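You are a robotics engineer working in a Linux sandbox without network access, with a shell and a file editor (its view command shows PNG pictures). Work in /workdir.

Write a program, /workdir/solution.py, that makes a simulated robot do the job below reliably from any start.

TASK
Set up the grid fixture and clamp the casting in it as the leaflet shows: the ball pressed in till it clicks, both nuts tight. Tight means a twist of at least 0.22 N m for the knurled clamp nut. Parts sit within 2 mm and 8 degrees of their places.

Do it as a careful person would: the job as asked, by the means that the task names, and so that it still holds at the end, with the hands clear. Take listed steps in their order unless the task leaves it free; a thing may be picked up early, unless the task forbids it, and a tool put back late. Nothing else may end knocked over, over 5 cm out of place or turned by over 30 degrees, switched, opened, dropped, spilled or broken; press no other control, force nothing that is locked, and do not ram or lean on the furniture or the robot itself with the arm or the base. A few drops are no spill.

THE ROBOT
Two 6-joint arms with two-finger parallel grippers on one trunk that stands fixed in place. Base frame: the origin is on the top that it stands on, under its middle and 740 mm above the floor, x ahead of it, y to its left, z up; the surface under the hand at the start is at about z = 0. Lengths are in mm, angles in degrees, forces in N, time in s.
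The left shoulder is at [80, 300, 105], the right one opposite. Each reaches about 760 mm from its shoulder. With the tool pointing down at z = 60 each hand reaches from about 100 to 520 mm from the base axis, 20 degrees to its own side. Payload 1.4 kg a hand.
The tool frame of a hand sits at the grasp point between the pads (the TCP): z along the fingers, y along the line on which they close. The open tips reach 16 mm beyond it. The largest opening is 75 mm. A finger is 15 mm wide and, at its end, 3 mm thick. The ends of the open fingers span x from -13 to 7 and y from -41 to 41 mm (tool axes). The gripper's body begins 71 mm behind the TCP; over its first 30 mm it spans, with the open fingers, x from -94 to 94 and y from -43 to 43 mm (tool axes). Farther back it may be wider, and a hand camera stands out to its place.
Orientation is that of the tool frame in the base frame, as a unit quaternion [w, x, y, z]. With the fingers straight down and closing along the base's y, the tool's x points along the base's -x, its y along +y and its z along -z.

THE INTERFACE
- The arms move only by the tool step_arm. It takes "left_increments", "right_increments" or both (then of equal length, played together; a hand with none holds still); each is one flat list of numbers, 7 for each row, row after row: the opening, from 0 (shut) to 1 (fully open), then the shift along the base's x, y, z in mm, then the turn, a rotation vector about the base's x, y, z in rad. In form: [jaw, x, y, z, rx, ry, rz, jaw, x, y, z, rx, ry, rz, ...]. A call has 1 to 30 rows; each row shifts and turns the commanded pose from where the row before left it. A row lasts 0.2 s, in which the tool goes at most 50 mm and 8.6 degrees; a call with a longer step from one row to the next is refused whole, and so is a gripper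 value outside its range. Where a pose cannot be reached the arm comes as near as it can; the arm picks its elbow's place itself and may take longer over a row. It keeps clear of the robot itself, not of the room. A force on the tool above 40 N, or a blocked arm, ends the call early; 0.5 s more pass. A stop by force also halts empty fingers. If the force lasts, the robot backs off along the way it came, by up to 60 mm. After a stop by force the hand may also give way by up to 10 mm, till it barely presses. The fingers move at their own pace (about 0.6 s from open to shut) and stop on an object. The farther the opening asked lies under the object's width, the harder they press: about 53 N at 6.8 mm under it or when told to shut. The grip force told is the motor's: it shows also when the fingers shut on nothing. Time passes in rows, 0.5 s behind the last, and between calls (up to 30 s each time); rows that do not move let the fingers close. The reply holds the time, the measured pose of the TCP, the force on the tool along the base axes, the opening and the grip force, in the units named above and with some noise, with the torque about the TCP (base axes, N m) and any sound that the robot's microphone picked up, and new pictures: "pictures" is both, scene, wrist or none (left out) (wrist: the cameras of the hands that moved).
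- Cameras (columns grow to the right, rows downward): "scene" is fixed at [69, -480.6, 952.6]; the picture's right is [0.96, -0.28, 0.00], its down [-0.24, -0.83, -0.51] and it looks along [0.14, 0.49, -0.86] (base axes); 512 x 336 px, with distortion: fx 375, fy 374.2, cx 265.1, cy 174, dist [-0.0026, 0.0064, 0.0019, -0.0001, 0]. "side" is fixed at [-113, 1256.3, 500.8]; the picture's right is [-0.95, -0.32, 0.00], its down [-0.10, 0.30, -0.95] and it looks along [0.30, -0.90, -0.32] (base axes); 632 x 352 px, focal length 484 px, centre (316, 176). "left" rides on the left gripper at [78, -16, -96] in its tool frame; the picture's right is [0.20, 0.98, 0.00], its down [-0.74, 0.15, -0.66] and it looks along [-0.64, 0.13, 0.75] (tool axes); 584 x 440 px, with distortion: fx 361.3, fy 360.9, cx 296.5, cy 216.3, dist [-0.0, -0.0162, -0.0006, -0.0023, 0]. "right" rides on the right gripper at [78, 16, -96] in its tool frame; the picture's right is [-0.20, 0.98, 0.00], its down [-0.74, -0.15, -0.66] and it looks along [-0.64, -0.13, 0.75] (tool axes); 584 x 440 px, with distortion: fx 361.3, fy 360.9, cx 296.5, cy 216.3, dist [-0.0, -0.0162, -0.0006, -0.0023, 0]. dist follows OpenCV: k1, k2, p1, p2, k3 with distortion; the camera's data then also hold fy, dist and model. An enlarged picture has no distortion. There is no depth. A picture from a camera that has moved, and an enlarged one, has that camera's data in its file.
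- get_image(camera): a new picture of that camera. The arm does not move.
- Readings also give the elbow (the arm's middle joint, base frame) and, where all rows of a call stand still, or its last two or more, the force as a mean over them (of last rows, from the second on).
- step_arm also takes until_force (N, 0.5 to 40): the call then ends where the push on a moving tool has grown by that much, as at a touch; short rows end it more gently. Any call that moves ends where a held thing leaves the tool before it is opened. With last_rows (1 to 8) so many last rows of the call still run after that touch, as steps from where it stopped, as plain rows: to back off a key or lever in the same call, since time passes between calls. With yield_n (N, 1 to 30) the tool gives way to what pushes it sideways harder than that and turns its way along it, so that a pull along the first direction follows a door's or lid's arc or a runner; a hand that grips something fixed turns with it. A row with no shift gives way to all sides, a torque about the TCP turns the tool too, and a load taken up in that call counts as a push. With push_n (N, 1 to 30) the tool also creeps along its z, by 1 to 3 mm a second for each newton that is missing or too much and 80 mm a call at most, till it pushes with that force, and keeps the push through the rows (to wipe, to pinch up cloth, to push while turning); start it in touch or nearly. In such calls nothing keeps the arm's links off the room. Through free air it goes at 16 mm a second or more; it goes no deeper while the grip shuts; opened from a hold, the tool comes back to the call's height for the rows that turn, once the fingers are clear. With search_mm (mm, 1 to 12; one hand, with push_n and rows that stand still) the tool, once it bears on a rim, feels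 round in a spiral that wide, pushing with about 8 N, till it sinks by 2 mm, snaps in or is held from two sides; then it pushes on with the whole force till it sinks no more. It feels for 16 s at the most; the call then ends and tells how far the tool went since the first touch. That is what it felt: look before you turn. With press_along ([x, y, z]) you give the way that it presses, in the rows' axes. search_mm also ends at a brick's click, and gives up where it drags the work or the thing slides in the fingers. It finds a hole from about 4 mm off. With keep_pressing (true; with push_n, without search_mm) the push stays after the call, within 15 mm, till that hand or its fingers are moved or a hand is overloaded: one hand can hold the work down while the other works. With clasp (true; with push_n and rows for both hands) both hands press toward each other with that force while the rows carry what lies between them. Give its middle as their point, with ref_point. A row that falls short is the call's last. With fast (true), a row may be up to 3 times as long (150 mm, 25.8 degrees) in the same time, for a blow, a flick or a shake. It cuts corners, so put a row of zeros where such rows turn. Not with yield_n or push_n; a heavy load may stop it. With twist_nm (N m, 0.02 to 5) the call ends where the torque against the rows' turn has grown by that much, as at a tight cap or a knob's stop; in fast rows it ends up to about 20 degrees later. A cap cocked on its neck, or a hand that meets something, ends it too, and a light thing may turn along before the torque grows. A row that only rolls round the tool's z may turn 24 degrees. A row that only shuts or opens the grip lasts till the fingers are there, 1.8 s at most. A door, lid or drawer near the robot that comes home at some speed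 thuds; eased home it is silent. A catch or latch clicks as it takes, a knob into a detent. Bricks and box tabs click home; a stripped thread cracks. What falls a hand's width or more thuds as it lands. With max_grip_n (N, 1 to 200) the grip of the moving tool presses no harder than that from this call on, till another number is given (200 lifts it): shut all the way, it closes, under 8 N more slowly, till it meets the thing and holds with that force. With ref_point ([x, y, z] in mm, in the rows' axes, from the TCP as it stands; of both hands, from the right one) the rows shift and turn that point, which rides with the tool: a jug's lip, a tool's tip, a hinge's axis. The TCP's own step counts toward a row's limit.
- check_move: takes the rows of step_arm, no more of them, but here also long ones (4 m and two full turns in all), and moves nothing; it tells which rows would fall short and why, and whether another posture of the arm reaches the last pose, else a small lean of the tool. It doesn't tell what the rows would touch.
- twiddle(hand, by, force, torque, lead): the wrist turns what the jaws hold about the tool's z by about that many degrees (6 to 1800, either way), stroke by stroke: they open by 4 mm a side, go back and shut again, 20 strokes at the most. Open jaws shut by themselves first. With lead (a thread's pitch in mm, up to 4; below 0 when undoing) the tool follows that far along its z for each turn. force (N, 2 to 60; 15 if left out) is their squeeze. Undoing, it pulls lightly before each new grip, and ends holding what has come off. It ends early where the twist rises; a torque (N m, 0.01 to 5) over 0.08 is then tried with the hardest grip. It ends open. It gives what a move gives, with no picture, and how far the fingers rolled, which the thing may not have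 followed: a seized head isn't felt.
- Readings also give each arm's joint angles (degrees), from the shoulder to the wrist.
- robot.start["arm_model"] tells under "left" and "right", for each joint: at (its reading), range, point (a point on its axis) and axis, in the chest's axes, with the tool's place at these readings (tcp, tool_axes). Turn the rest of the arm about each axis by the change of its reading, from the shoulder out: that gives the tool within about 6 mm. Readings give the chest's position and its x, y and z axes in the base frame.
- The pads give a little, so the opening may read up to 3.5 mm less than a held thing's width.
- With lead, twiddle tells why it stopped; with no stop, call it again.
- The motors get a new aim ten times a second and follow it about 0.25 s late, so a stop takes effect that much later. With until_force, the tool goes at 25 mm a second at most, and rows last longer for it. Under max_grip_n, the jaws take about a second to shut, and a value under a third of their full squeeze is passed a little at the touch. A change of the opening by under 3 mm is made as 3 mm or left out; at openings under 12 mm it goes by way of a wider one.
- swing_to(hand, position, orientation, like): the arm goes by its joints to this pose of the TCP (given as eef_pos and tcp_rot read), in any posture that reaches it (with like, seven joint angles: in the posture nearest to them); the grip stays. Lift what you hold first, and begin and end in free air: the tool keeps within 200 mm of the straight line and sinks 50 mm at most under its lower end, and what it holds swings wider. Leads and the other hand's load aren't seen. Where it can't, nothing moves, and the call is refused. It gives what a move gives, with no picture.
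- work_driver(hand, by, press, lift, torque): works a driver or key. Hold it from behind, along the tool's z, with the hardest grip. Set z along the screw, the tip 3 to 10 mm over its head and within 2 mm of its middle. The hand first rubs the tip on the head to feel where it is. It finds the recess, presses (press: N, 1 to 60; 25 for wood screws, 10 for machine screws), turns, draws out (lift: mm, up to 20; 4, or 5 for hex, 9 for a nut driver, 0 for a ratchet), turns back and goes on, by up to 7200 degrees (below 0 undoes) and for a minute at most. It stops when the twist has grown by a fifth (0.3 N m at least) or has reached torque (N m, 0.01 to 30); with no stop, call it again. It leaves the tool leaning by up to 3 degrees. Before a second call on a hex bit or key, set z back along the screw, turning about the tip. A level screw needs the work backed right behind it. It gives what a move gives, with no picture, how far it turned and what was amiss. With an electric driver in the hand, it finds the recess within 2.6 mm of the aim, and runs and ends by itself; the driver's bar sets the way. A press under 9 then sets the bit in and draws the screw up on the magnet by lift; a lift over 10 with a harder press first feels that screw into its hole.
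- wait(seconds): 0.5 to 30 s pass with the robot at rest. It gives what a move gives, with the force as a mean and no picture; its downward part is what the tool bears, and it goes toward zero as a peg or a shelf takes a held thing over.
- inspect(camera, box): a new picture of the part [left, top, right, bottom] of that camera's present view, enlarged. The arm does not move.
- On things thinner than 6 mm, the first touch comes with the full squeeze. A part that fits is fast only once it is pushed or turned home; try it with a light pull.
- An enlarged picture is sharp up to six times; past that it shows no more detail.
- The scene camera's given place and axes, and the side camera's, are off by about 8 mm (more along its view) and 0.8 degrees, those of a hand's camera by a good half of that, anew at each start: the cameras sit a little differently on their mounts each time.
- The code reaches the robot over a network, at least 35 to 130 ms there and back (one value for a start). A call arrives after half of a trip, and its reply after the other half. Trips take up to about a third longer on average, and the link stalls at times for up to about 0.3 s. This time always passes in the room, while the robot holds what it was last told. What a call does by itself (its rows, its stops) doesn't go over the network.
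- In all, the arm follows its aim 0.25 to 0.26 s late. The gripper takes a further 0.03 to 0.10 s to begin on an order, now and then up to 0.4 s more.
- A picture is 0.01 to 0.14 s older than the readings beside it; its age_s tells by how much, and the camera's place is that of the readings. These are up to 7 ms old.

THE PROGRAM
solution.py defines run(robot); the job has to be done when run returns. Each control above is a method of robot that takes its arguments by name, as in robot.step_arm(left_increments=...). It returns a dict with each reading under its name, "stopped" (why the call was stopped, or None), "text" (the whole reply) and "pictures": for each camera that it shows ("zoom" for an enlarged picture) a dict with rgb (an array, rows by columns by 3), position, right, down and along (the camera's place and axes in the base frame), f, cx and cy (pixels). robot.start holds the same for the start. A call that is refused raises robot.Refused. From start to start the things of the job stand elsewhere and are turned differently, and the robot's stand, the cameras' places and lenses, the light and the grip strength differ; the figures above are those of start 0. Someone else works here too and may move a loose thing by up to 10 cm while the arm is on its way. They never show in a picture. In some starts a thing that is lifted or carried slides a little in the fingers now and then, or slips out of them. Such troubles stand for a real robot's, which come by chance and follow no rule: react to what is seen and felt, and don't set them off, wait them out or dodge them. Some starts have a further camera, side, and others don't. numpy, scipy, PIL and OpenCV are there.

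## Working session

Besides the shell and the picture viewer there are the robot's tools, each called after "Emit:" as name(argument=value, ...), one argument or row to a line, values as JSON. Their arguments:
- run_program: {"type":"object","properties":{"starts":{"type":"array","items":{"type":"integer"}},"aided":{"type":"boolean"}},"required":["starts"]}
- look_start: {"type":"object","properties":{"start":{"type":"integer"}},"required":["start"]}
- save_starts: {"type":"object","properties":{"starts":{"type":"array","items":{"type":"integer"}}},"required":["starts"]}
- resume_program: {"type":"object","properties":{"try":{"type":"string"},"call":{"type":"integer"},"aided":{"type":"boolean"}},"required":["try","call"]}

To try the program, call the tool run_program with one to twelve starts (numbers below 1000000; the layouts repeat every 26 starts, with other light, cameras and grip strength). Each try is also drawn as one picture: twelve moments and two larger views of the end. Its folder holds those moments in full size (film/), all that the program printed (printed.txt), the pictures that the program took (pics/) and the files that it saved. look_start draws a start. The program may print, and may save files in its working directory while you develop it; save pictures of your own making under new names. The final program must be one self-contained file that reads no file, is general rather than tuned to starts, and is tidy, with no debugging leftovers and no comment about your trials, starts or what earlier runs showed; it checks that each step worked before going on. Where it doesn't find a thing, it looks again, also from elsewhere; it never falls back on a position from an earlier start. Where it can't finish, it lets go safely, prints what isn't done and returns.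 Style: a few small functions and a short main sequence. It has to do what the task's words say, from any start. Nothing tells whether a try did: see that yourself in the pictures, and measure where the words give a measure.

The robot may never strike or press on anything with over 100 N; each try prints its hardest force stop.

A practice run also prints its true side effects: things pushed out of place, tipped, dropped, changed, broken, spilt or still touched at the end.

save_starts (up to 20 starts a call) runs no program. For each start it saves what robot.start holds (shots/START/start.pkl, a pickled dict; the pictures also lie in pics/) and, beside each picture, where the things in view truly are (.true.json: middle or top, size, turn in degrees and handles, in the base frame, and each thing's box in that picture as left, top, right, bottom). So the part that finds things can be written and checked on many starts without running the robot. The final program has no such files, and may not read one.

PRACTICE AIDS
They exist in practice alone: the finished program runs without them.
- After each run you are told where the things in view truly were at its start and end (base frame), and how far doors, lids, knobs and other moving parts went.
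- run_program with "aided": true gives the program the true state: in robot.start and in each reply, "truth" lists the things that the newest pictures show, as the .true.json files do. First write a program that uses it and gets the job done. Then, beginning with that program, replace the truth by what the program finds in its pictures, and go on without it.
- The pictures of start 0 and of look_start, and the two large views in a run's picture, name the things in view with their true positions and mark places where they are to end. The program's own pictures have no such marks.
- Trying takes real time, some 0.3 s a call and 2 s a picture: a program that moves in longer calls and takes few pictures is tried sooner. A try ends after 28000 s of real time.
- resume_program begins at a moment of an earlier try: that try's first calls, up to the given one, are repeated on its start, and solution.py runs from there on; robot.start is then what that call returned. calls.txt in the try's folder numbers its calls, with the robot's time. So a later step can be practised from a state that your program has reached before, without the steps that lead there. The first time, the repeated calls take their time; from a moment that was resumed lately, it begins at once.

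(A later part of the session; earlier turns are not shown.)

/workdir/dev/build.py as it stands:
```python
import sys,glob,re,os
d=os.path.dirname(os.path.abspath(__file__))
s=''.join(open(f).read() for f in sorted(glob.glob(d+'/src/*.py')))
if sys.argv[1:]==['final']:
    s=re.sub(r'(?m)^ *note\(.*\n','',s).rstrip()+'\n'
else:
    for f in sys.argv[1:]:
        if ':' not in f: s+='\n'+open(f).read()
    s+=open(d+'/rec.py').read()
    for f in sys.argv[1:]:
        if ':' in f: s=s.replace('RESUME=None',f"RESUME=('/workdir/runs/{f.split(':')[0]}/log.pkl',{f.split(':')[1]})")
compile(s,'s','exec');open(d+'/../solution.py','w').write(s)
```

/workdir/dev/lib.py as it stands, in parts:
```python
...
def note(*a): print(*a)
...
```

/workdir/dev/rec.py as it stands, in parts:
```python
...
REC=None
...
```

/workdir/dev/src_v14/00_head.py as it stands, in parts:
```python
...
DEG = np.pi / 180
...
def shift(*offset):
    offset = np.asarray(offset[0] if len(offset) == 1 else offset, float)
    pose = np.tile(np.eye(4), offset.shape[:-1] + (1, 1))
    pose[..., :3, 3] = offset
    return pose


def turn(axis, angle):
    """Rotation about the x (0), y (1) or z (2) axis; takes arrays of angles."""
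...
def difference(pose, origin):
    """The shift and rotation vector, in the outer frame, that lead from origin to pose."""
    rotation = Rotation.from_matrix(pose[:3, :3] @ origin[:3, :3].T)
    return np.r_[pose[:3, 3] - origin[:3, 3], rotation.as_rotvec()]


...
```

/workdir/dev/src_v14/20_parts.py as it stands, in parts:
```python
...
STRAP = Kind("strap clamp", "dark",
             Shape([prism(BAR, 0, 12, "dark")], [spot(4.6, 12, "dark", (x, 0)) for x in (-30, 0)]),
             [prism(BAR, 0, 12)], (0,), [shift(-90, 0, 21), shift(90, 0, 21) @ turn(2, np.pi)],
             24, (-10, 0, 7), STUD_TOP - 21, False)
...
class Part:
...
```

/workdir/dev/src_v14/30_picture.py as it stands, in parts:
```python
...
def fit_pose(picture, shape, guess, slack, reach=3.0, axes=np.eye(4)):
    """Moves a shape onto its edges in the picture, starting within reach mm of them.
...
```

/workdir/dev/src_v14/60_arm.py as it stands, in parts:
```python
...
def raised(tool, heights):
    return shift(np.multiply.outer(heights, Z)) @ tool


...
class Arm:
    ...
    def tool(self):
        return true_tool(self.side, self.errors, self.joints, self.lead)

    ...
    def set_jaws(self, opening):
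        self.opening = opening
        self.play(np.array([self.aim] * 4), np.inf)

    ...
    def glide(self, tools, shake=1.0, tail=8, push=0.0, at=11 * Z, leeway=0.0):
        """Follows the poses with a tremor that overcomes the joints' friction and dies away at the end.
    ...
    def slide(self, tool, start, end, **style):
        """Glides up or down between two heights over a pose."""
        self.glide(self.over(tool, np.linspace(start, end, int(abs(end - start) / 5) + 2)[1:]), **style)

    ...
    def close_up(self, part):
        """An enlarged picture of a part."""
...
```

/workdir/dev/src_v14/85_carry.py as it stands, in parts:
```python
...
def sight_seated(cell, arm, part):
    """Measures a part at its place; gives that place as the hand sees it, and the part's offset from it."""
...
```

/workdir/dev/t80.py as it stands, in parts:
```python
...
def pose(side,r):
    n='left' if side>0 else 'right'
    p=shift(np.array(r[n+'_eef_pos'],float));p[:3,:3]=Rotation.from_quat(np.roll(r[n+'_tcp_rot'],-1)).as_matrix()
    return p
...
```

```bash
cd /workdir/dev && grep -v check_move ../runs/054_start113/notes.txt | sed -n '/leg strap/,/leg clamp/p' | cut -c1-150; cat > exp/h1.py <<'E'
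_peck=peck
def _z(arm,tool):
    return round(float(difference(arm.tool,tool)[2]),2)
def _seen(arm,cell_=None):
    cell=CELL[0]
    held=arm.held.copy()
    p=arm.close_up(Part(STRAP,arm.tool@arm.held))
    f=fit_pose(p,STRAP.shape,p.tool@arm.held,[2,1,2,DEG,4*DEG,DEG],3,p.tool)
    return np.round(f.pose[:3,3],2)
CELL=[]
_ins=insert
def insert(cell,leg):
    CELL[:]=[cell];_ins(cell,leg)
def peck(arm,tool,entry):
    ok=_peck(arm,tool,entry)
    if not(ok and arm.part.kind is STRAP and REC.n>=AT): return ok
    at=arm.held[:3,3]
    def stir(r,push,n=16,laps=2):
        a=np.linspace(0,2*np.pi*laps,n);rr=r*np.interp(range(n),[0,2,n-3,n-1],[0.3,1,1,0])
        arm.glide(shift(np.c_[rr*np.cos(a),rr*np.sin(a),[-2]*n])@tool,1.0,1,np.full(n,push),at)
    def push10():
        arm.glide(raised(tool,[-2]*14),1.0,1,np.interp(range(14),[0,5,9,13],[0,10,10,0]),at)
    note('X first',_z(arm,tool))
    stir(3,3);note('X stir',_z(arm,tool))
    for i in range(36):
        b=shift(2.0*turn(2,2.4*i)[:3,0])
        arm.glide(raised(tool,[0,2,4,6,7,7]),1.0,2)
        arm.glide(raised(b@tool,np.interp(range(14),[0,8],[7,-2])),1.0,1,np.interp(range(14),[0,9,13],[2.8,2,0]),at)
        z0=_z(arm,tool)
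        arm.glide(raised(b@tool,[-2]*14),1.0,1,np.interp(range(14),[0,5,9,13],[0,10,10,0]),at)
        z1=_z(arm,tool)
        stir(3,3);z2=_z(arm,tool)
        stir(5,4);z3=_z(arm,tool)
        note('X',i,z0,z1,z2,z3,tw(arm.tool,tool))
    raise KeyError('end')
E
```

```text
[403 0] leg strap clamp 22.0 right from [167.07  42.69   5.74] 1 tilt 5 to [342.01 -32.69  43.  ] 1 tilt 5 span 24
[408 0] loose strap clamp 0.73 0.73 [ 1.02  0.08  1.44  0.02 -0.01  0.07]
[409 946]   at grip 52 [ 0.7  -0.26  1.85  0.35  0.11 -0.3 ] [-0.4 -0.5  0.1]
[416 0]   held 0.77 145 [-0.06  0.03 -0.43 -0.25  0.44 -0.28]
[417 0]   plate 1.0 246 [ 0.24 -1.14  0.82  0.04  0.07 -0.17]
[419 967]   over [-0.25  0.23  0.05  0.06 -0.03 -0.08]
[420 973]   down [-0.92 -0.13 11.55 -0.15  0.34  0.3 ] [-1.2 -1.4 -2.1]
[421 976]   home [-0.2  -0.01  0.39  0.17 -0.14  0.18] [-0.5 -1.3 -1. ]
[422 980]   pushed [-0.3   0.31  0.28  0.09 -0.21  0.01] [-0.8  0.  -2.2]
[425 0]   plate 1.0 326 [ 0.21 -0.33  0.52  0.09  0.13 -0.17]
[426 0]   seated strap clamp 0.85 200 [ 0.14  0.25 -0.98 -0.97 -0.47  0.11] [0.85 0.85 0.8  0.36]
[426 0] leg strap clamp 22.0 right from [ 422.18 -341.97    7.63] 1 tilt 35 to [347.63 147.22  43.  ] 1 tilt 35 span 24
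[431 0] loose strap clamp 0 0.76 [ 1.24 -0.12 -0.04 -0.   -0.01 -0.3 ]
[432 1000]   at grip 52 [-0.18 -2.43  1.28  0.05  0.03 -0.21] [ 0.5  0.1 -1.6]
[438 0]   held 0.98 205 [ 0.3  -0.3  -0.69  0.45 -0.36 -0.18]
[439 0]   plate 0.98 401 [ 0.48  0.5   1.33  0.27 -0.    0.04]
[442 1027]   over [ 0.84 -0.66  1.22 -0.04 -0.07 -0.04]
[443 1033]   down [-0.58 -0.45  5.96 -0.62  0.28  0.1 ] [-2.9 -3.4 -3.4]
[444 1036]   home [ 1.33  0.22  0.3   0.43 -0.26  0.14] [3.2 4.6 1. ]
[445 1040]   pushed [ 2.   -1.18  0.63  0.26 -0.02 -0.1 ] [ 2.6  4.3 -0.1]
[448 0]   plate 1.0 201 [ 0.95  0.18  1.03  0.14 -0.   -0.07]
[449 0]   seated strap clamp 0.9 188 [ 0.4   0.17  0.28  1.26 -0.76 -0.45] [0.9  0.9  0.64 0.27]
[454 0] leg clamp nut 17.0 left from [116.52 -65.76  13.48] 1 tilt 5 to [347.63 147.22  62.  ] 1 tilt 5 span 32
```

```bash
cd /workdir/dev && echo "AT=445" > exp/at.py && python3 build.py exp/at.py exp/h1.py 054_start113:445
```

```text
(no output)
```

Emit:
resume_program(
  try="054_start113",
  call=445,
)

```text
start 113: the program ran to its end; ended at 1784 s after 181 calls; force stops 0; side effects: gf strap0 is still touched; picture: runs/056_start113/film.png
truly, at the start (base frame, mm): yellow rest pad middle [150.0, 188.0, 14.0], turned -152.0 degrees; yellow rest pad middle [247.0, 261.0, 14.0], turned -22.0 degrees; yellow rest pad middle [534.0, 288.0, 14.0], turned -131.0 degrees; blue locating pin middle [93.0, 138.0, 21.0], turned 50.0 degrees; blue locating pin middle [411.0, 252.0, 21.0], turned 127.0 degrees; red heel post middle [523.0, 138.0, 22.0], turned 69.0 degrees; red heel post middle [232.0, -30.0, 22.0], turned 30.0 degrees; bearing cover casting middle [388.0, -197.0, 13.0], turned 72.0 degrees; black strap clamp middle [434.0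, -333.0, 6.0], turned -171.0 degrees; black strap clamp middle [173.0, 51.0, 6.0], turned 99.0 degrees; green tooling ball middle [456.0, 49.0, 9.0], turned 16.0 degrees; knurled clamp nut middle [125.0, -65.0, 10.0], turned 91.0 degrees; knurled clamp nut middle [519.0, -176.0, 10.0], turned -41.0 degrees; locator block middle [330.0, 360.0, 9.0], turned -90.0 degrees; fixture leaflet middle [669.0, -2.0, 133.0], turned -93.0 degrees
truly, at the end (base frame, mm): yellow rest pad middle [320.0, 65.0, 22.0], turned -64.0 degrees; yellow rest pad middle [350.0, 5.0, 22.0], turned 178.0 degrees; blue locating pin middle [380.0, 95.0, 29.0], turned 69.0 degrees; blue locating pin middle [380.0, 35.0, 29.0], turned 96.0 degrees; red heel post middle [350.0, 185.0, 30.0], turned 33.0 degrees; red heel post middle [350.0, -55.0, 30.0], turned 38.0 degrees; bearing cover casting middle [350.0, 64.0, 49.0], turned -89.0 degrees; black strap clamp middle [350.0, 158.0, 49.0], turned -89.0 degrees; black strap clamp middle [350.0, -29.0, 49.0], turned 90.0 degrees; green tooling ball middle [290.0, -25.0, 32.0], turned 173.0 degrees; knurled clamp nut middle [125.0, -65.0, 10.0], turned 91.0 degrees; knurled clamp nut middle [519.0, -176.0, 10.0], turned -41.0 degrees; locator block middle [330.0, 360.0, 9.0], turned -90.0 degrees; fixture leaflet middle [669.0, -2.0, 133.0], turned -93.0 degrees
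                ~~~~^^^^^^^^^^
  File "solution.py", line 1575, in insert
    if any(peck(arm, shift(0.9 * np.sqrt(n) * turn(2, 2.4 * n)[:3, 0]) @ tool, entry) for n in counts):
       ~~~^^^^^^^^^^^^^^^^^^^^^^^^^^^^^^^^^^^^^^^^^^^^^^^^^^^^^^^^^^^^^^^^^^^^^^^^^^^^^^^^^^^^^^^^^^^^
  File "solution.py", line 1575, in <genexpr>
    if any(peck(arm, shift(0.9 * np.sqrt(n) * turn(2, 2.4 * n)[:3, 0]) @ tool, entry) for n in counts):
           ~~~~^^^^^^^^^^^^^^^^^^^^^^^^^^^^^^^^^^^^^^^^^^^^^^^^^^^^^^^^^^^^^^^^^^^^^^
  File "solution.py", line 1799, in peck
    raise KeyError('end')
KeyError: 'end'

calls 626 real 714 cpu 143
```

```bash
cd /workdir/dev; grep " X " ../runs/056_start113/notes.txt | cut -c1-120; tail -3 ../runs/056_start113/notes.txt
```

```text
[445 1040] X first 0.63
[446 1075] X stir -0.29
[451 1094] X 0 0.19 0.49 -0.89 -1.27 [-2.28  0.76 -1.27  0.42 -0.11  0.25]
[456 1114] X 1 0.43 1.76 -1.0 -1.14 [-0.48 -1.   -1.14  0.35 -0.14  0.01]
[461 1134] X 2 0.76 0.15 -0.69 -1.29 [-0.53 -0.43 -1.29  0.65 -0.18  0.16]
[466 1153] X 3 -0.1 -0.23 -1.27 -1.34 [-0.28 -0.85 -1.34  0.43 -0.06  0.02]
[471 1173] X 4 0.15 0.88 -0.88 -1.26 [-1.38  0.15 -1.26  0.51 -0.03  0.23]
[476 1193] X 5 0.48 -0.1 -1.34 -1.6 [ 0.07 -0.55 -1.6   0.44 -0.06  0.02]
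[481 1212] X 6 0.33 -0.34 -1.4 -1.34 [ 0.2  -0.78 -1.34  0.62  0.02  0.29]
[486 1232] X 7 0.96 -0.73 -1.21 -1.42 [ 0.12 -1.14 -1.42  0.94 -0.1   0.13]
[491 1252] X 8 -0.62 -0.81 -1.82 -1.65 [-0.22 -1.08 -1.65  0.68  0.    0.09]
[496 1272] X 9 0.42 0.22 -1.02 -1.6 [ 0.08 -0.97 -1.6   0.94  0.06  0.17]
[501 1291] X 10 -0.43 2.26 -1.27 -1.47 [ 1.   -1.59 -1.47  0.84  0.06 -0.12]
[506 1311] X 11 -0.21 1.07 -1.51 -1.54 [ 1.27 -1.43 -1.54  0.87  0.14  0.18]
[511 1331] X 12 0.34 -0.07 -1.56 -1.64 [ 1.53 -1.72 -1.64  0.96  0.27  0.03]
[516 1351] X 13 0.11 0.47 -0.79 -1.61 [ 0.16 -1.09 -1.61  1.3  -0.1   0.1 ]
[521 1370] X 14 1.06 -0.09 -1.31 -1.77 [ 0.76 -1.47 -1.77  1.36  0.17  0.06]
[526 1390] X 15 0.31 -0.34 -1.25 -1.47 [ 1.14 -1.75 -1.47  1.47  0.22  0.18]
[531 1410] X 16 0.65 0.12 -1.43 -1.73 [ 1.13 -1.69 -1.73  1.21  0.22 -0.1 ]
[536 1430] X 17 0.5 -0.31 -1.73 -1.99 [ 0.83 -1.88 -1.99  1.19  0.35  0.03]
[541 1450] X 18 0.2 0.52 -1.08 -1.06 [ 1.83 -1.85 -1.06  1.47  0.22  0.18]
[546 1469] X 19 0.5 -0.27 -1.64 -1.91 [ 1.52 -1.91 -1.91  1.13  0.14 -0.11]
[551 1489] X 20 -0.06 -0.92 -1.51 -1.93 [ 1.7  -2.06 -1.93  1.48  0.44  0.05]
[556 1508] X 21 -0.42 -0.53 -1.45 -1.56 [ 2.12 -1.75 -1.56  1.55  0.3   0.2 ]
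[561 1528] X 22 0.16 -0.39 -1.78 -1.77 [ 1.16 -1.65 -1.77  1.55  0.25  0.37]
[566 1548] X 23 0.43 -0.66 -1.84 -1.71 [ 1.45 -1.73 -1.71  1.73  0.23  0.44]
[571 1568] X 24 -0.45 -0.33 -1.54 -1.81 [ 1.61 -2.12 -1.81  1.81  0.36  0.3 ]
[576 1587] X 25 -0.14 -0.54 -1.05 -1.71 [ 2.   -2.11 -1.71  1.92  0.41  0.4 ]
[581 1607] X 26 0.26 0.28 -1.35 -1.61 [ 1.6  -2.58 -1.61  2.18  0.2   0.25]
[586 1626] X 27 0.28 -0.54 -2.14 -2.07 [ 1.71 -2.42 -2.07  1.99  0.18  0.34]
[591 1646] X 28 0.69 -0.7 -1.42 -1.95 [ 1.5  -2.38 -1.95  2.18  0.43  0.65]
[596 1666] X 29 0.0 0.02 -1.01 -2.01 [ 2.18 -2.5  -2.01  2.03  0.52  0.35]
[601 1686] X 30 0.19 2.12 -0.92 -1.06 [ 1.87 -2.55 -1.06  2.29  0.53  0.6 ]
[606 1706] X 31 0.25 0.82 -1.18 -1.67 [ 2.18 -2.04 -1.67  2.37  0.71  0.29]
[611 1725] X 32 -0.24 -0.31 -0.95 -1.29 [ 2.05 -2.83 -1.29  2.45  0.58  0.44]
[616 1745] X 33 -0.4 -0.51 -1.33 -1.65 [ 2.05 -2.74 -1.65  2.35  0.68  0.38]
[621 1764] X 34 -0.38 -0.55 -1.2 -1.55 [ 2.23 -2.93 -1.55  2.45  0.69  0.64]
[626 1784] X 35 -0.23 -0.47 -1.26 -2.4 [ 1.88 -2.55 -2.4   2.48  0.55  0.52]
    raise KeyError('end')
KeyError: 'end'
```

```bash
cd /workdir/dev && cat > exp/h2.py <<'E'
_peck=peck
CELL=[]
_ins=insert
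def insert(cell,leg):
    CELL[:]=[cell,leg];_ins(cell,leg)
def stir(arm, tool):
    radii = np.interp(range(18), [0, 2, 15, 17], [1, 4, 4, 0])
    spiral = radii[:, None] * turn(2, np.linspace(0, 4 * np.pi, 18))[:, :3, 0]
    middle = difference(arm.tool, tool)[:3] * [1, 1, 0] - 2 * Z
    arm.glide(shift(middle + spiral) @ tool, 1.0, 1, 3.0, arm.held[:3, 3])
def peck(arm,tool,entry):
    ok=_peck(arm,tool,entry)
    if not(ok and arm.part.kind is STRAP and REC.n>=AT): return ok
    cell,leg=CELL;at=arm.held[:3,3];part=arm.part
    def seen(tag):
        z=difference(arm.tool,tool)[:3]
        arm.part=None;arm.set_jaws(52)
        z2=difference(arm.tool,tool)[:3]
        arm.slide(tool,0,15,tail=2)
        p=Part(STRAP,leg.target,1,leg.place);off=sight_seated(cell,arm,p)[1]
        note('X',tag,z,z2,'seen',off,round(p.support,2))
        arm.slide(tool,15,0,shake=1.1);arm.set_jaws(0);arm.part=part
    stir(arm,tool);seen('first')
    for i in range(36):
        t=shift(3.0*turn(2,2.4*(i//2))[:3,0])@tool
        arm.glide(raised(tool,[0,2,4,6,6]),1.0,2)
        arm.glide(raised(t,np.interp(range(14),[0,8],[6,-2])),1.0,1,np.interp(range(14),[0,9,13],[2.8,2,0]),at)
        if i%2: stir(arm,t)
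        else: arm.glide(raised(t,[-2]*14),1.0,1,np.interp(range(14),[0,5,9,13],[0,10,10,0]),at)
        seen(['old','new'][i%2])
    raise KeyError('end')
E
python3 build.py exp/at.py exp/h2.py 054_start113:445
```

```text
(no output)
```

Emit:
resume_program(
  try="054_start113",
  call=445,
)

```text
start 113: the program ran to its end; ended at 1909 s after 353 calls; force stops 0; side effects: none; picture: runs/057_start113/film.png
truly, at the start (base frame, mm): yellow rest pad middle [150.0, 188.0, 14.0], turned -152.0 degrees; yellow rest pad middle [247.0, 261.0, 14.0], turned -22.0 degrees; yellow rest pad middle [534.0, 288.0, 14.0], turned -131.0 degrees; blue locating pin middle [93.0, 138.0, 21.0], turned 50.0 degrees; blue locating pin middle [411.0, 252.0, 21.0], turned 127.0 degrees; red heel post middle [523.0, 138.0, 22.0], turned 69.0 degrees; red heel post middle [232.0, -30.0, 22.0], turned 30.0 degrees; bearing cover casting middle [388.0, -197.0, 13.0], turned 72.0 degrees; black strap clamp middle [434.0, -333.0, 6.0], turned -171.0 degrees; black strap clamp middle [173.0, 51.0, 6.0], turned 99.0 degrees; green tooling ball middle [456.0, 49.0, 9.0], turned 16.0 degrees; knurled clamp nut middle [125.0, -65.0, 10.0], turned 91.0 degrees; knurled clamp nut middle [519.0, -176.0, 10.0], turned -41.0 degrees; locator block middle [330.0, 360.0, 9.0], turned -90.0 degrees; fixture leaflet middle [669.0, -2.0, 133.0], turned -93.0 degrees
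truly, at the end (base frame, mm): yellow rest pad middle [350.0, 5.0, 22.0], turned 178.0 degrees; blue locating pin middle [380.0, 95.0, 29.0], turned 69.0 degrees; blue locating pin middle [380.0, 35.0, 29.0], turned 96.0 degrees; red heel post middle [350.0, 185.0, 30.0], turned 36.0 degrees; red heel post middle [350.0, -55.0, 30.0], turned 39.0 degrees; bearing cover casting middle [350.0, 65.0, 49.0], turned -90.0 degrees; black strap clamp middle [350.0, 159.0, 49.0], turned -92.0 degrees; black strap clamp middle [349.0, -29.0, 49.0], turned 90.0 degrees; green tooling ball middle [290.0, -25.0, 32.0], turned 173.0 degrees; knurled clamp nut middle [350.0, 155.0, 65.0], turned 113.0 degrees; knurled clamp nut middle [350.0, -25.0, 65.0], turned -100.0 degrees; locator block middle [330.0, 360.0, 9.0], turned -90.0 degrees
The fixture is set up and the casting is clamped.
calls 798 real 730 cpu 152
```

```bash
cd /workdir/dev; grep " X " ../runs/057_start113/notes.txt | sort -s -k4,4 | cut -c1-130; tail -3 ../runs/057_start113/notes.txt
```

```text
[450 0] X first [-0.28 -0.58 -1.27] [-0.75 -1.55 -1.72] seen [ 0.32  0.2  -0.3 ] 0.83
[459 0] X old [5.92 1.93 9.06] [5.27 2.74 9.38] seen [-0.31  0.45 -0.12] 0.91
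[794 0]   plate 0.99 294 [-1.28 -0.16  0.58 -0.07  0.13  0.11]
[795 0]   seated clamp nut 0.92 262 [ 0.05  0.13 -6.98  0.05  0.23 -0.  ] [0.92 0.29 0.18 0.1 ]
[797 0]   > check_move None ['every row is in reach']
```

```bash
cd /workdir && cp dev/final_v14.py solution.py && md5sum solution.py dev/final_v14.py && wc -l solution.py && python3 -m py_compile solution.py && echo ok && cat solution.py | head -400
```

```text
1aadb27a9a2f65d4c1f4e43e36c4ca7b  solution.py
1aadb27a9a2f65d4c1f4e43e36c4ca7b  dev/final_v14.py
1741 solution.py
ok
"""Sets up the grid fixture and clamps the casting in it, in the leaflet's order.

The plate's hole grid calibrates both arms. Every part is measured in the hand
camera before it is gripped, again in the fingers, and once more in its place.
Poses are 4 x 4 matrices, lengths mm and angles radians; the table is z = 0.
"""
import itertools
from contextlib import suppress
from copy import copy
from dataclasses import dataclass, field, replace

import cv2
import numpy as np
from scipy.spatial.transform import Rotation

DEG = np.pi / 180
Y, Z = np.eye(3)[1:]
CHANCE = np.random.default_rng(0)


class Trouble(Exception):
    """A step did not work."""


# ---------------------------------------------------------------- geometry

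def shift(*offset):
    offset = np.asarray(offset[0] if len(offset) == 1 else offset, float)
    pose = np.tile(np.eye(4), offset.shape[:-1] + (1, 1))
    pose[..., :3, 3] = offset
    return pose


def turn(axis, angle):
    """Rotation about the x (0), y (1) or z (2) axis; takes arrays of angles."""
    pose = np.tile(np.eye(4), np.shape(angle) + (1, 1))
    i, j = (axis + 1) % 3, (axis + 2) % 3
    pose[..., i, i] = pose[..., j, j] = np.cos(angle)
    pose[..., j, i] = np.sin(angle)
    pose[..., i, j] = -np.sin(angle)
    return pose


def motion(twist):
    """Pose from a shift and a rotation vector."""
    pose = shift(twist[:3])
    pose[:3, :3] = Rotation.from_rotvec(twist[3:]).as_matrix()
    return pose


def difference(pose, origin):
    """The shift and rotation vector, in the outer frame, that lead from origin to pose."""
    rotation = Rotation.from_matrix(pose[:3, :3] @ origin[:3, :3].T)
    return np.r_[pose[:3, 3] - origin[:3, 3], rotation.as_rotvec()]


def nudged(pose, twist):
    """The inverse of difference."""
    return shift(pose[:3, 3]) @ motion(twist) @ shift(-pose[:3, 3]) @ pose


def apply(pose, points):
    return np.asarray(points, float) @ np.swapaxes(pose[..., :3, :3], -1, -2) + (
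        pose[..., None, :3, 3] if pose.ndim > 2 else pose[:3, 3])


def unit(vector):
    return vector / (np.linalg.norm(vector, axis=-1, keepdims=True) + 1e-12)


def heading(vector):
    return np.arctan2(vector[1], vector[0])


def wrapped(angle):
    return (angle + np.pi) % (2 * np.pi) - np.pi


inv, norm = np.linalg.inv, np.linalg.norm
DOWN = turn(1, np.pi)


# ---------------------------------------------------------------- shapes

FAR = 40.0


class Solid:
    """A convex body between two polygons, with the paint that the camera sees."""

    def __init__(self, low, high, paint):
        self.rings, self.paint = np.array([low, high], float), paint
        self.points = self.rings.reshape(-1, 3)
        self.centre, self.top = self.points.mean(0), self.points[:, 2].max()
        self.radius = norm(self.points - self.centre, axis=1).max()
        low, high = self.rings
        sides = np.cross(np.roll(low + high, -1, 0) - low - high, high - low)
        caps = [np.cross(ring[1] - ring[0], ring[2] - ring[1]) for ring in self.rings]
        anchors = np.vstack([low, low[:1], high[:1]])
        normals = unit(np.vstack([sides, *caps]))
        self.normals = normals * np.sign(((anchors - self.centre) * normals).sum(1))[:, None]
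        self.offsets = (anchors * self.normals).sum(1)

    def edges(self, eye):
        """The ends of the edges that face the eye, and whether each is on the outline."""
        lit = self.normals @ eye > self.offsets
        sides, (low, high) = lit[:-2], self.rings
        starts = np.vstack([low, high, low])
        ends = np.vstack([np.roll(low, -1, 0), np.roll(high, -1, 0), high])
        outline = np.r_[sides != lit[-2], sides != lit[-1], sides != np.roll(sides, 1)]
        crease = np.r_[sides & lit[-2], sides & lit[-1], np.zeros(len(low), bool)]
        keep = outline | crease
        return starts[keep], ends[keep], outline[keep]

    def hides(self, points, eye, grow=0.0):
        rate = (eye - points) @ self.normals.T + 1e-12
        limit = (self.offsets + grow - points @ self.normals.T) / rate
        enter = np.where(rate < 0, limit, 0).max(1)
        return np.maximum(enter, 0) < np.where(rate > 0, limit, 1).min(1)

    def moved(self, pose):
        return Solid(*apply(pose, self.rings), self.paint)

    def painted(self, paint):
        twin = copy(self)
        twin.paint = paint
        return twin

    def distance(self, points):
        """At least how far the hull of the points lies outside; they run along the last axis but one."""
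        return ((points @ self.normals.T).min(-2) - self.offsets).max(-1)


class Sphere(Solid):
    """A steel ball on the z axis."""

    def __init__(self, radius, z):
        super().__init__(circle(0.8 * radius, z - 0.6 * radius), circle(0.8 * radius, z + 0.6 * radius), "steel")

    def edges(self, eye):
        axes = np.linalg.svd([eye - self.centre])[2]
        ring = self.centre + circle(self.radius, 0) @ axes[::-1]
        return ring, np.roll(ring, -1, 0), np.ones(len(ring), bool)


def gaps_between(solids, poses, obstacles):
    """For each pose of the solids, the least gap to an obstacle, up to FAR."""
    gaps, backs = np.full(len(poses), FAR), inv(poses)
    for solid in solids:
        centres, points = apply(poses, [solid.centre]), apply(poses, solid.points)
        for other in obstacles:
            near = other.distance(centres) - solid.radius < gaps
            if near.any():
                gap = np.maximum(other.distance(points[near]), solid.distance(apply(backs[near], other.points)))
                gaps[near] = np.minimum(gaps[near], gap)
    return gaps


def circle(radius, z, at=(0, 0), count=36):
    angles = np.arange(count) * 2 * np.pi / count
    return np.c_[at[0] + radius * np.cos(angles), at[1] + radius * np.sin(angles), [z] * count]


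def rod(radius, low, high, paint="unseen", at=(0, 0), top_radius=None):
    count = 12 if paint == "unseen" else 36
    return Solid(circle(radius, low, at, count), circle(top_radius or radius, high, at, count), paint)


def prism(outline, low, high, paint="unseen"):
    return Solid(*[np.c_[outline, [z] * len(outline)] for z in (low, high)], paint)


def box(half_x, half_y, low, high, at=(0, 0)):
    return prism(np.array([(1, 1), (-1, 1), (-1, -1), (1, -1)]) * (half_x, half_y) + at, low, high)


def spot(radius, z, paint, at=(0, 0), count=24):
    """A round mark, such as a hole, on a face that looks up."""
    return circle(radius, z, at, count), paint


@dataclass
class Shape:
    solids: list
    spots: list = field(default_factory=list)

    def bare(self):
        """The same without paint, to be told from a background of its own colour."""
        return Shape([solid.painted("steel") for solid in self.solids], self.spots)

    def edge_points(self, eye, screens, spacing):
        """Points on the visible edges, their tangents, a point inside for each, and the paint."""
        groups = []
        for solid in self.solids:
            starts, ends, outline = solid.edges(eye)
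            crease = "unseen" if solid.paint in ("unseen", "finger") else "steel"
            groups.append((starts, ends, solid.centre, np.where(outline, solid.paint, crease)))
        for ring, paint in self.spots:
            if eye[2] > ring[0, 2]:
                groups.append((ring, np.roll(ring, -1, 0), ring.mean(0), np.full(len(ring), paint)))
        starts, ends, paints = (np.concatenate([group[i] for group in groups]) for i in (0, 1, 3))
        insides = np.vstack([np.tile(group[2], (len(group[0]), 1)) for group in groups])
        counts = np.ceil(norm(ends - starts, axis=1) / spacing).astype(int)
        index = np.repeat(np.arange(len(counts)), counts)
        share = (np.arange(len(index)) - (np.cumsum(counts) - counts)[index] + 0.5) / counts[index]
        points = starts[index] + share[:, None] * (ends - starts)[index]
        seen = paints[index] != "unseen"
        for solid in self.solids:
            seen[seen] = ~solid.hides(points[seen], eye, -0.1)
        for solid in screens:
            seen[seen] = ~solid.hides(points[seen], eye, 0.7)
        index = index[seen]
        return points[seen], unit(ends - starts)[index], insides[index], paints[index]


# ---------------------------------------------------------------- the things

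PITCH, TOP, SHANK = 30.0, 22.0, 14.0
RINGS = {"yellow": [(-2, 0), (0, -1), (2, 0)], "blue": [(-1, 1), (1, 1)],
         "red": [(-4, 0), (4, 0)], "green": [(3, -2)]}
STUDS, STUD_TOP = [(-3, 0), (3, 0)], 42.0
HOLES = np.array([(i, j) for i in range(-4, 5) for j in range(-2, 3) if (i, j) not in STUDS])
PLATE = Shape([box(140, 80, -TOP, 0), box(162, 11, -TOP, -13)]
              + [rod(4.2, 0, STUD_TOP, at=PITCH * np.array(at)) for at in STUDS],
              [spot(5.1, 0, "dark", at, 16) for at in PITCH * HOLES])
TABLE, BLOCK = box(2000, 2000, -200, 0), box(95, 46, 0, 18)
WALL, CLUTTER = box(2000, 200, -TOP, 900, (0, 610)), box(2000, 2000, 0, 85)
STANDS = [rod(62, 0, 70), rod(45, 0, 600, at=(-15, 0))] + [
    solid for at in ((60, 300), (60, -300))
    for solid in (box(37, 101, 0, 8, at), rod(42, 0, 60, at=at), rod(55, 60, 160, at=at))]
UPPER_ARM, FOREARM = box(38, 40, -264, 30), box(60, 40, -30, 275, (-30, 0))
WRIST = box(65, 32, -215, -135, (-32, 0))


def tent(half_width):
    """A standing card such as the leaflet; its foot lies along x and it leans towards y."""
    return Solid(box(half_width, 100, 0, 1, (0, 100)).rings[0],
                 box(half_width, 35, 270, 271, (0, 165)).rings[0], "unseen")


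@dataclass(eq=False)
class Kind:
    """A sort of part. Its frame's z is up and its origin lies on the face that it is seated on."""
    name: str
    paint: str
    shape: Shape
    hull: list
    leans: tuple       # the degrees by which it may be tipped over when it rests on the bench
    places: list       # its poses on the plate
    width: float       # across its axis
    grip: tuple        # the point between the fingertips
    entry: float       # how far above its place it first meets something
    round: bool = True

    @property
    def rests(self):
        points = np.vstack([solid.points for solid in self.shape.solids])
        return [shift(0, 0, -apply(pose, points)[:, 2].min()) @ pose for pose in turn(1, DEG * np.array(self.leans))]

    @property
    def ends(self):
        return self.hull[0].points[:, 2].min(), self.hull[-1].top

    def span(self, grip):
        """The part's width between the fingers; grip is the tool in the part's frame."""
        return self.width if abs(grip[2, 1]) < 0.5 else np.ptp(self.ends)

    def opening(self, grip):
        """The least opening that is safe round the part."""
        return self.span(grip) + (18 if self is STRAP else 8)


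def peg(name, paint, radius, height, head, leans=(0, 90)):
    """A part with a steel shank for a ringed hole, a painted body and a steel head."""
    top = max(solid.top for solid in head) + 3 * (paint == "green")
    solids = [rod(4, -SHANK, 1 - SHANK, "steel", top_radius=5), rod(5, 1 - SHANK, 0, "steel"),
              rod(radius, 0, height, paint), *head]
    return Kind(name, paint, Shape(solids), [rod(5, -SHANK, 0), rod(radius, 0, top)], leans,
                [shift(PITCH * i, PITCH * j, 0) for i, j in RINGS[paint]], 2 * radius, (0, 0, 7), SHANK)


def mirrored(half):
    return half + [(x, -y) for x, y in half[::-1]]


FLANGE = [(y, x) for x, y in mirrored([(-41, 18), (-13, 71), (13, 71), (41, 38)])]
BAR = mirrored([(-41, 12), (22, 12), (34, 6)])
PAD = peg("rest pad", "yellow", 11, 11.2, [rod(8.3, 11.2, 13.7, "steel")], (0, 90, 180, 67, 124))
PIN = peg("locating pin", "blue", 9, 13, [rod(4, 13, 24.5, "steel"), rod(4, 24.5, 27, "steel", top_radius=1.5)])
POST = peg("heel post", "red", 9, 21, [rod(4, 21, 27, "steel"), rod(4, 27, 29, "steel", top_radius=2.7)])
BALL = peg("tooling ball", "green", 9, 12.2, [rod(3.6, 12.2, 19, "steel"), Sphere(8, 26)])
CASTING = Kind("casting", "dark",
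               Shape([prism(FLANGE, 0, 8, "dark"), rod(22, 8, 26, "dark")],
                     [spot(15, 26, "dark"), spot(21.8, 26, "bright", count=36)]
                     + [spot(radius, 8, paint, (x, 30)) for x in (-30, 30)
                        for radius, paint in ((4.4, "dark"), (8.2, "bright"))]),
               [prism(FLANGE, 0, 8), rod(22, 8, 26)], (0,), [shift(0, 0, 14)], 44, (0, 0, 16), 13, False)
STRAP = Kind("strap clamp", "dark",
             Shape([prism(BAR, 0, 12, "dark")], [spot(4.6, 12, "dark", (x, 0)) for x in (-30, 0)]),
             [prism(BAR, 0, 12)], (0,), [shift(-90, 0, 21), shift(90, 0, 21) @ turn(2, np.pi)],
             24, (-10, 0, 7), STUD_TOP - 21, False)
NUT = Kind("clamp nut", "brass",
           Shape([rod(9.9, 0, 8.5, "brass"), rod(15.8, 8.5, 19.3, "brass")], [spot(4.3, 20, "dark")]),
           [rod(16, 0, 20)], (0, 90, 180, 54), [shift(-90, 0, 40), shift(90, 0, 40)], 32, (0, 0, 14), STUD_TOP - 40)
PEGS = [PAD, PIN, POST, BALL]
KINDS = PEGS + [CASTING, STRAP, NUT]


@dataclass(eq=False)
class Part:
    kind: Kind
    pose: np.ndarray
    support: float = 0.0
    place: np.ndarray = None  # on the plate, once the part is seated
    done: bool = False        # seen in its place, and pressed in or tightened if need be

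    @property
    def seated(self):
        return self.place is not None

    @property
    def body(self):
        return apply(self.pose, self.kind.grip)

    @property
    def hull(self):
        return [solid.moved(self.pose) for solid in self.kind.hull]


def fingers(width):
    """The two fingers in the tool frame."""
    solids = []
    for side in (1, -1):
        rings = [[(x, side * (width / 2 + y), z) for x, y in
                  ((front, inner), (front, outer), (back, outer), (back, inner))]
                 for z, back, front, inner, outer in
                 ((16, -6, 6.5, 0, 3), (-9, -28, 7, 0.7, 7.5), (-40, -55, 7.5, 1.7, 18),
                  (-49, -75, 7.5, 2, 21), (-53, -95, 7.5, 2, 22))]
        solids += [Solid(low, high, "unseen" if low[0][2] < 0 else "finger")
                   for low, high in zip(rings, rings[1:])]
    return solids


def hand(side, width):
    """The fingers, the gripper's body, its motor and the camera on its stalk."""
    return fingers(width) + [box(51, max(42, width / 2 + 22), -86, -53, (-44, 0)),
                             rod(30, -200, -86, at=(-44, 0)), box(55, 10, -127, -100, (30, -10 * side)),
                             box(14, 12, -24, 2).moved(nominal_mount(side))]


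# ---------------------------------------------------------------- pictures

HUES = {"red": (358, 22, 0.36), "yellow": (52, 15, 0.38), "brass": (54, 16, 0.36),
        "blue": (216, 22, 0.36), "green": (136, 24, 0.3), "wood": (35, 15, 0.24)}
BENCH = np.array([0.87, 1.0, 0.89])


def greyness(rgb):
    """From -1 for the bench's green to 1 for steel, paper and black."""
    return np.clip((0.045 - np.log(rgb + 4) @ np.float32([-0.5, 1, -0.5])) / 0.035, -1, 1)


def likeness(rgb, paint):
    """How well colours fit a paint: from 0 to 1 for a hue, else by their brightness."""
    if paint not in HUES:
        brightness = 1.5 * np.log(rgb.sum(-1) + 20)
        return brightness if paint == "bright" else 0.2 * greyness(rgb) - brightness
    hsv = cv2.cvtColor(np.ascontiguousarray(rgb, np.float32), cv2.COLOR_RGB2HSV)
    hue, width, saturation = HUES[paint]
    off = np.abs((hsv[..., 0] - hue + 180) % 360 - 180)
    chroma = hsv[..., 1] * hsv[..., 2] / (hsv[..., 2] + 4)
    return np.clip((width - off) / 8 + 0.5, 0, 1) * np.clip((chroma - saturation) / 0.16 + 0.5, 0, 1)


def balance(rgb):
    """The gains that give the green bench its known colour."""
    colours = rgb.reshape(-1, 3) + 1.0
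    colours = colours[colours[:, 1] > 60] / colours[colours[:, 1] > 60, 1:2]
    return BENCH / np.median(colours[(colours[:, 0] < 0.97) & (colours.sum(1) < 2.86)], 0)


class Picture:
    """An undistorted, colour-balanced picture with the camera's pose and the solids in its way."""

    def __init__(self, data, gains):
        self.pose, self.screens, self.focal = np.eye(4), [], data["f"]
        self.lens = np.array([[data["f"], 0, data["cx"] - 0.5],
                              [0, data.get("fy", data["f"]), data["cy"] - 0.5], [0, 0, 1]])
        rgb = data["rgb"].astype(np.float32)
        self.size = np.array(rgb.shape[1::-1])
        if data.get("dist") is not None:
            maps = cv2.initUndistortRectifyMap(self.lens, np.array(data["dist"], float), None,
                                               self.lens, tuple(self.size), cv2.CV_32FC1)
            rgb = cv2.remap(rgb, *maps, cv2.INTER_LINEAR, borderMode=cv2.BORDER_REPLICATE)
        self.rgb = cv2.GaussianBlur(rgb * np.float32(gains), (0, 0), 0.6)

    @property
    def eye(self):
        return self.pose[:3, 3]
```

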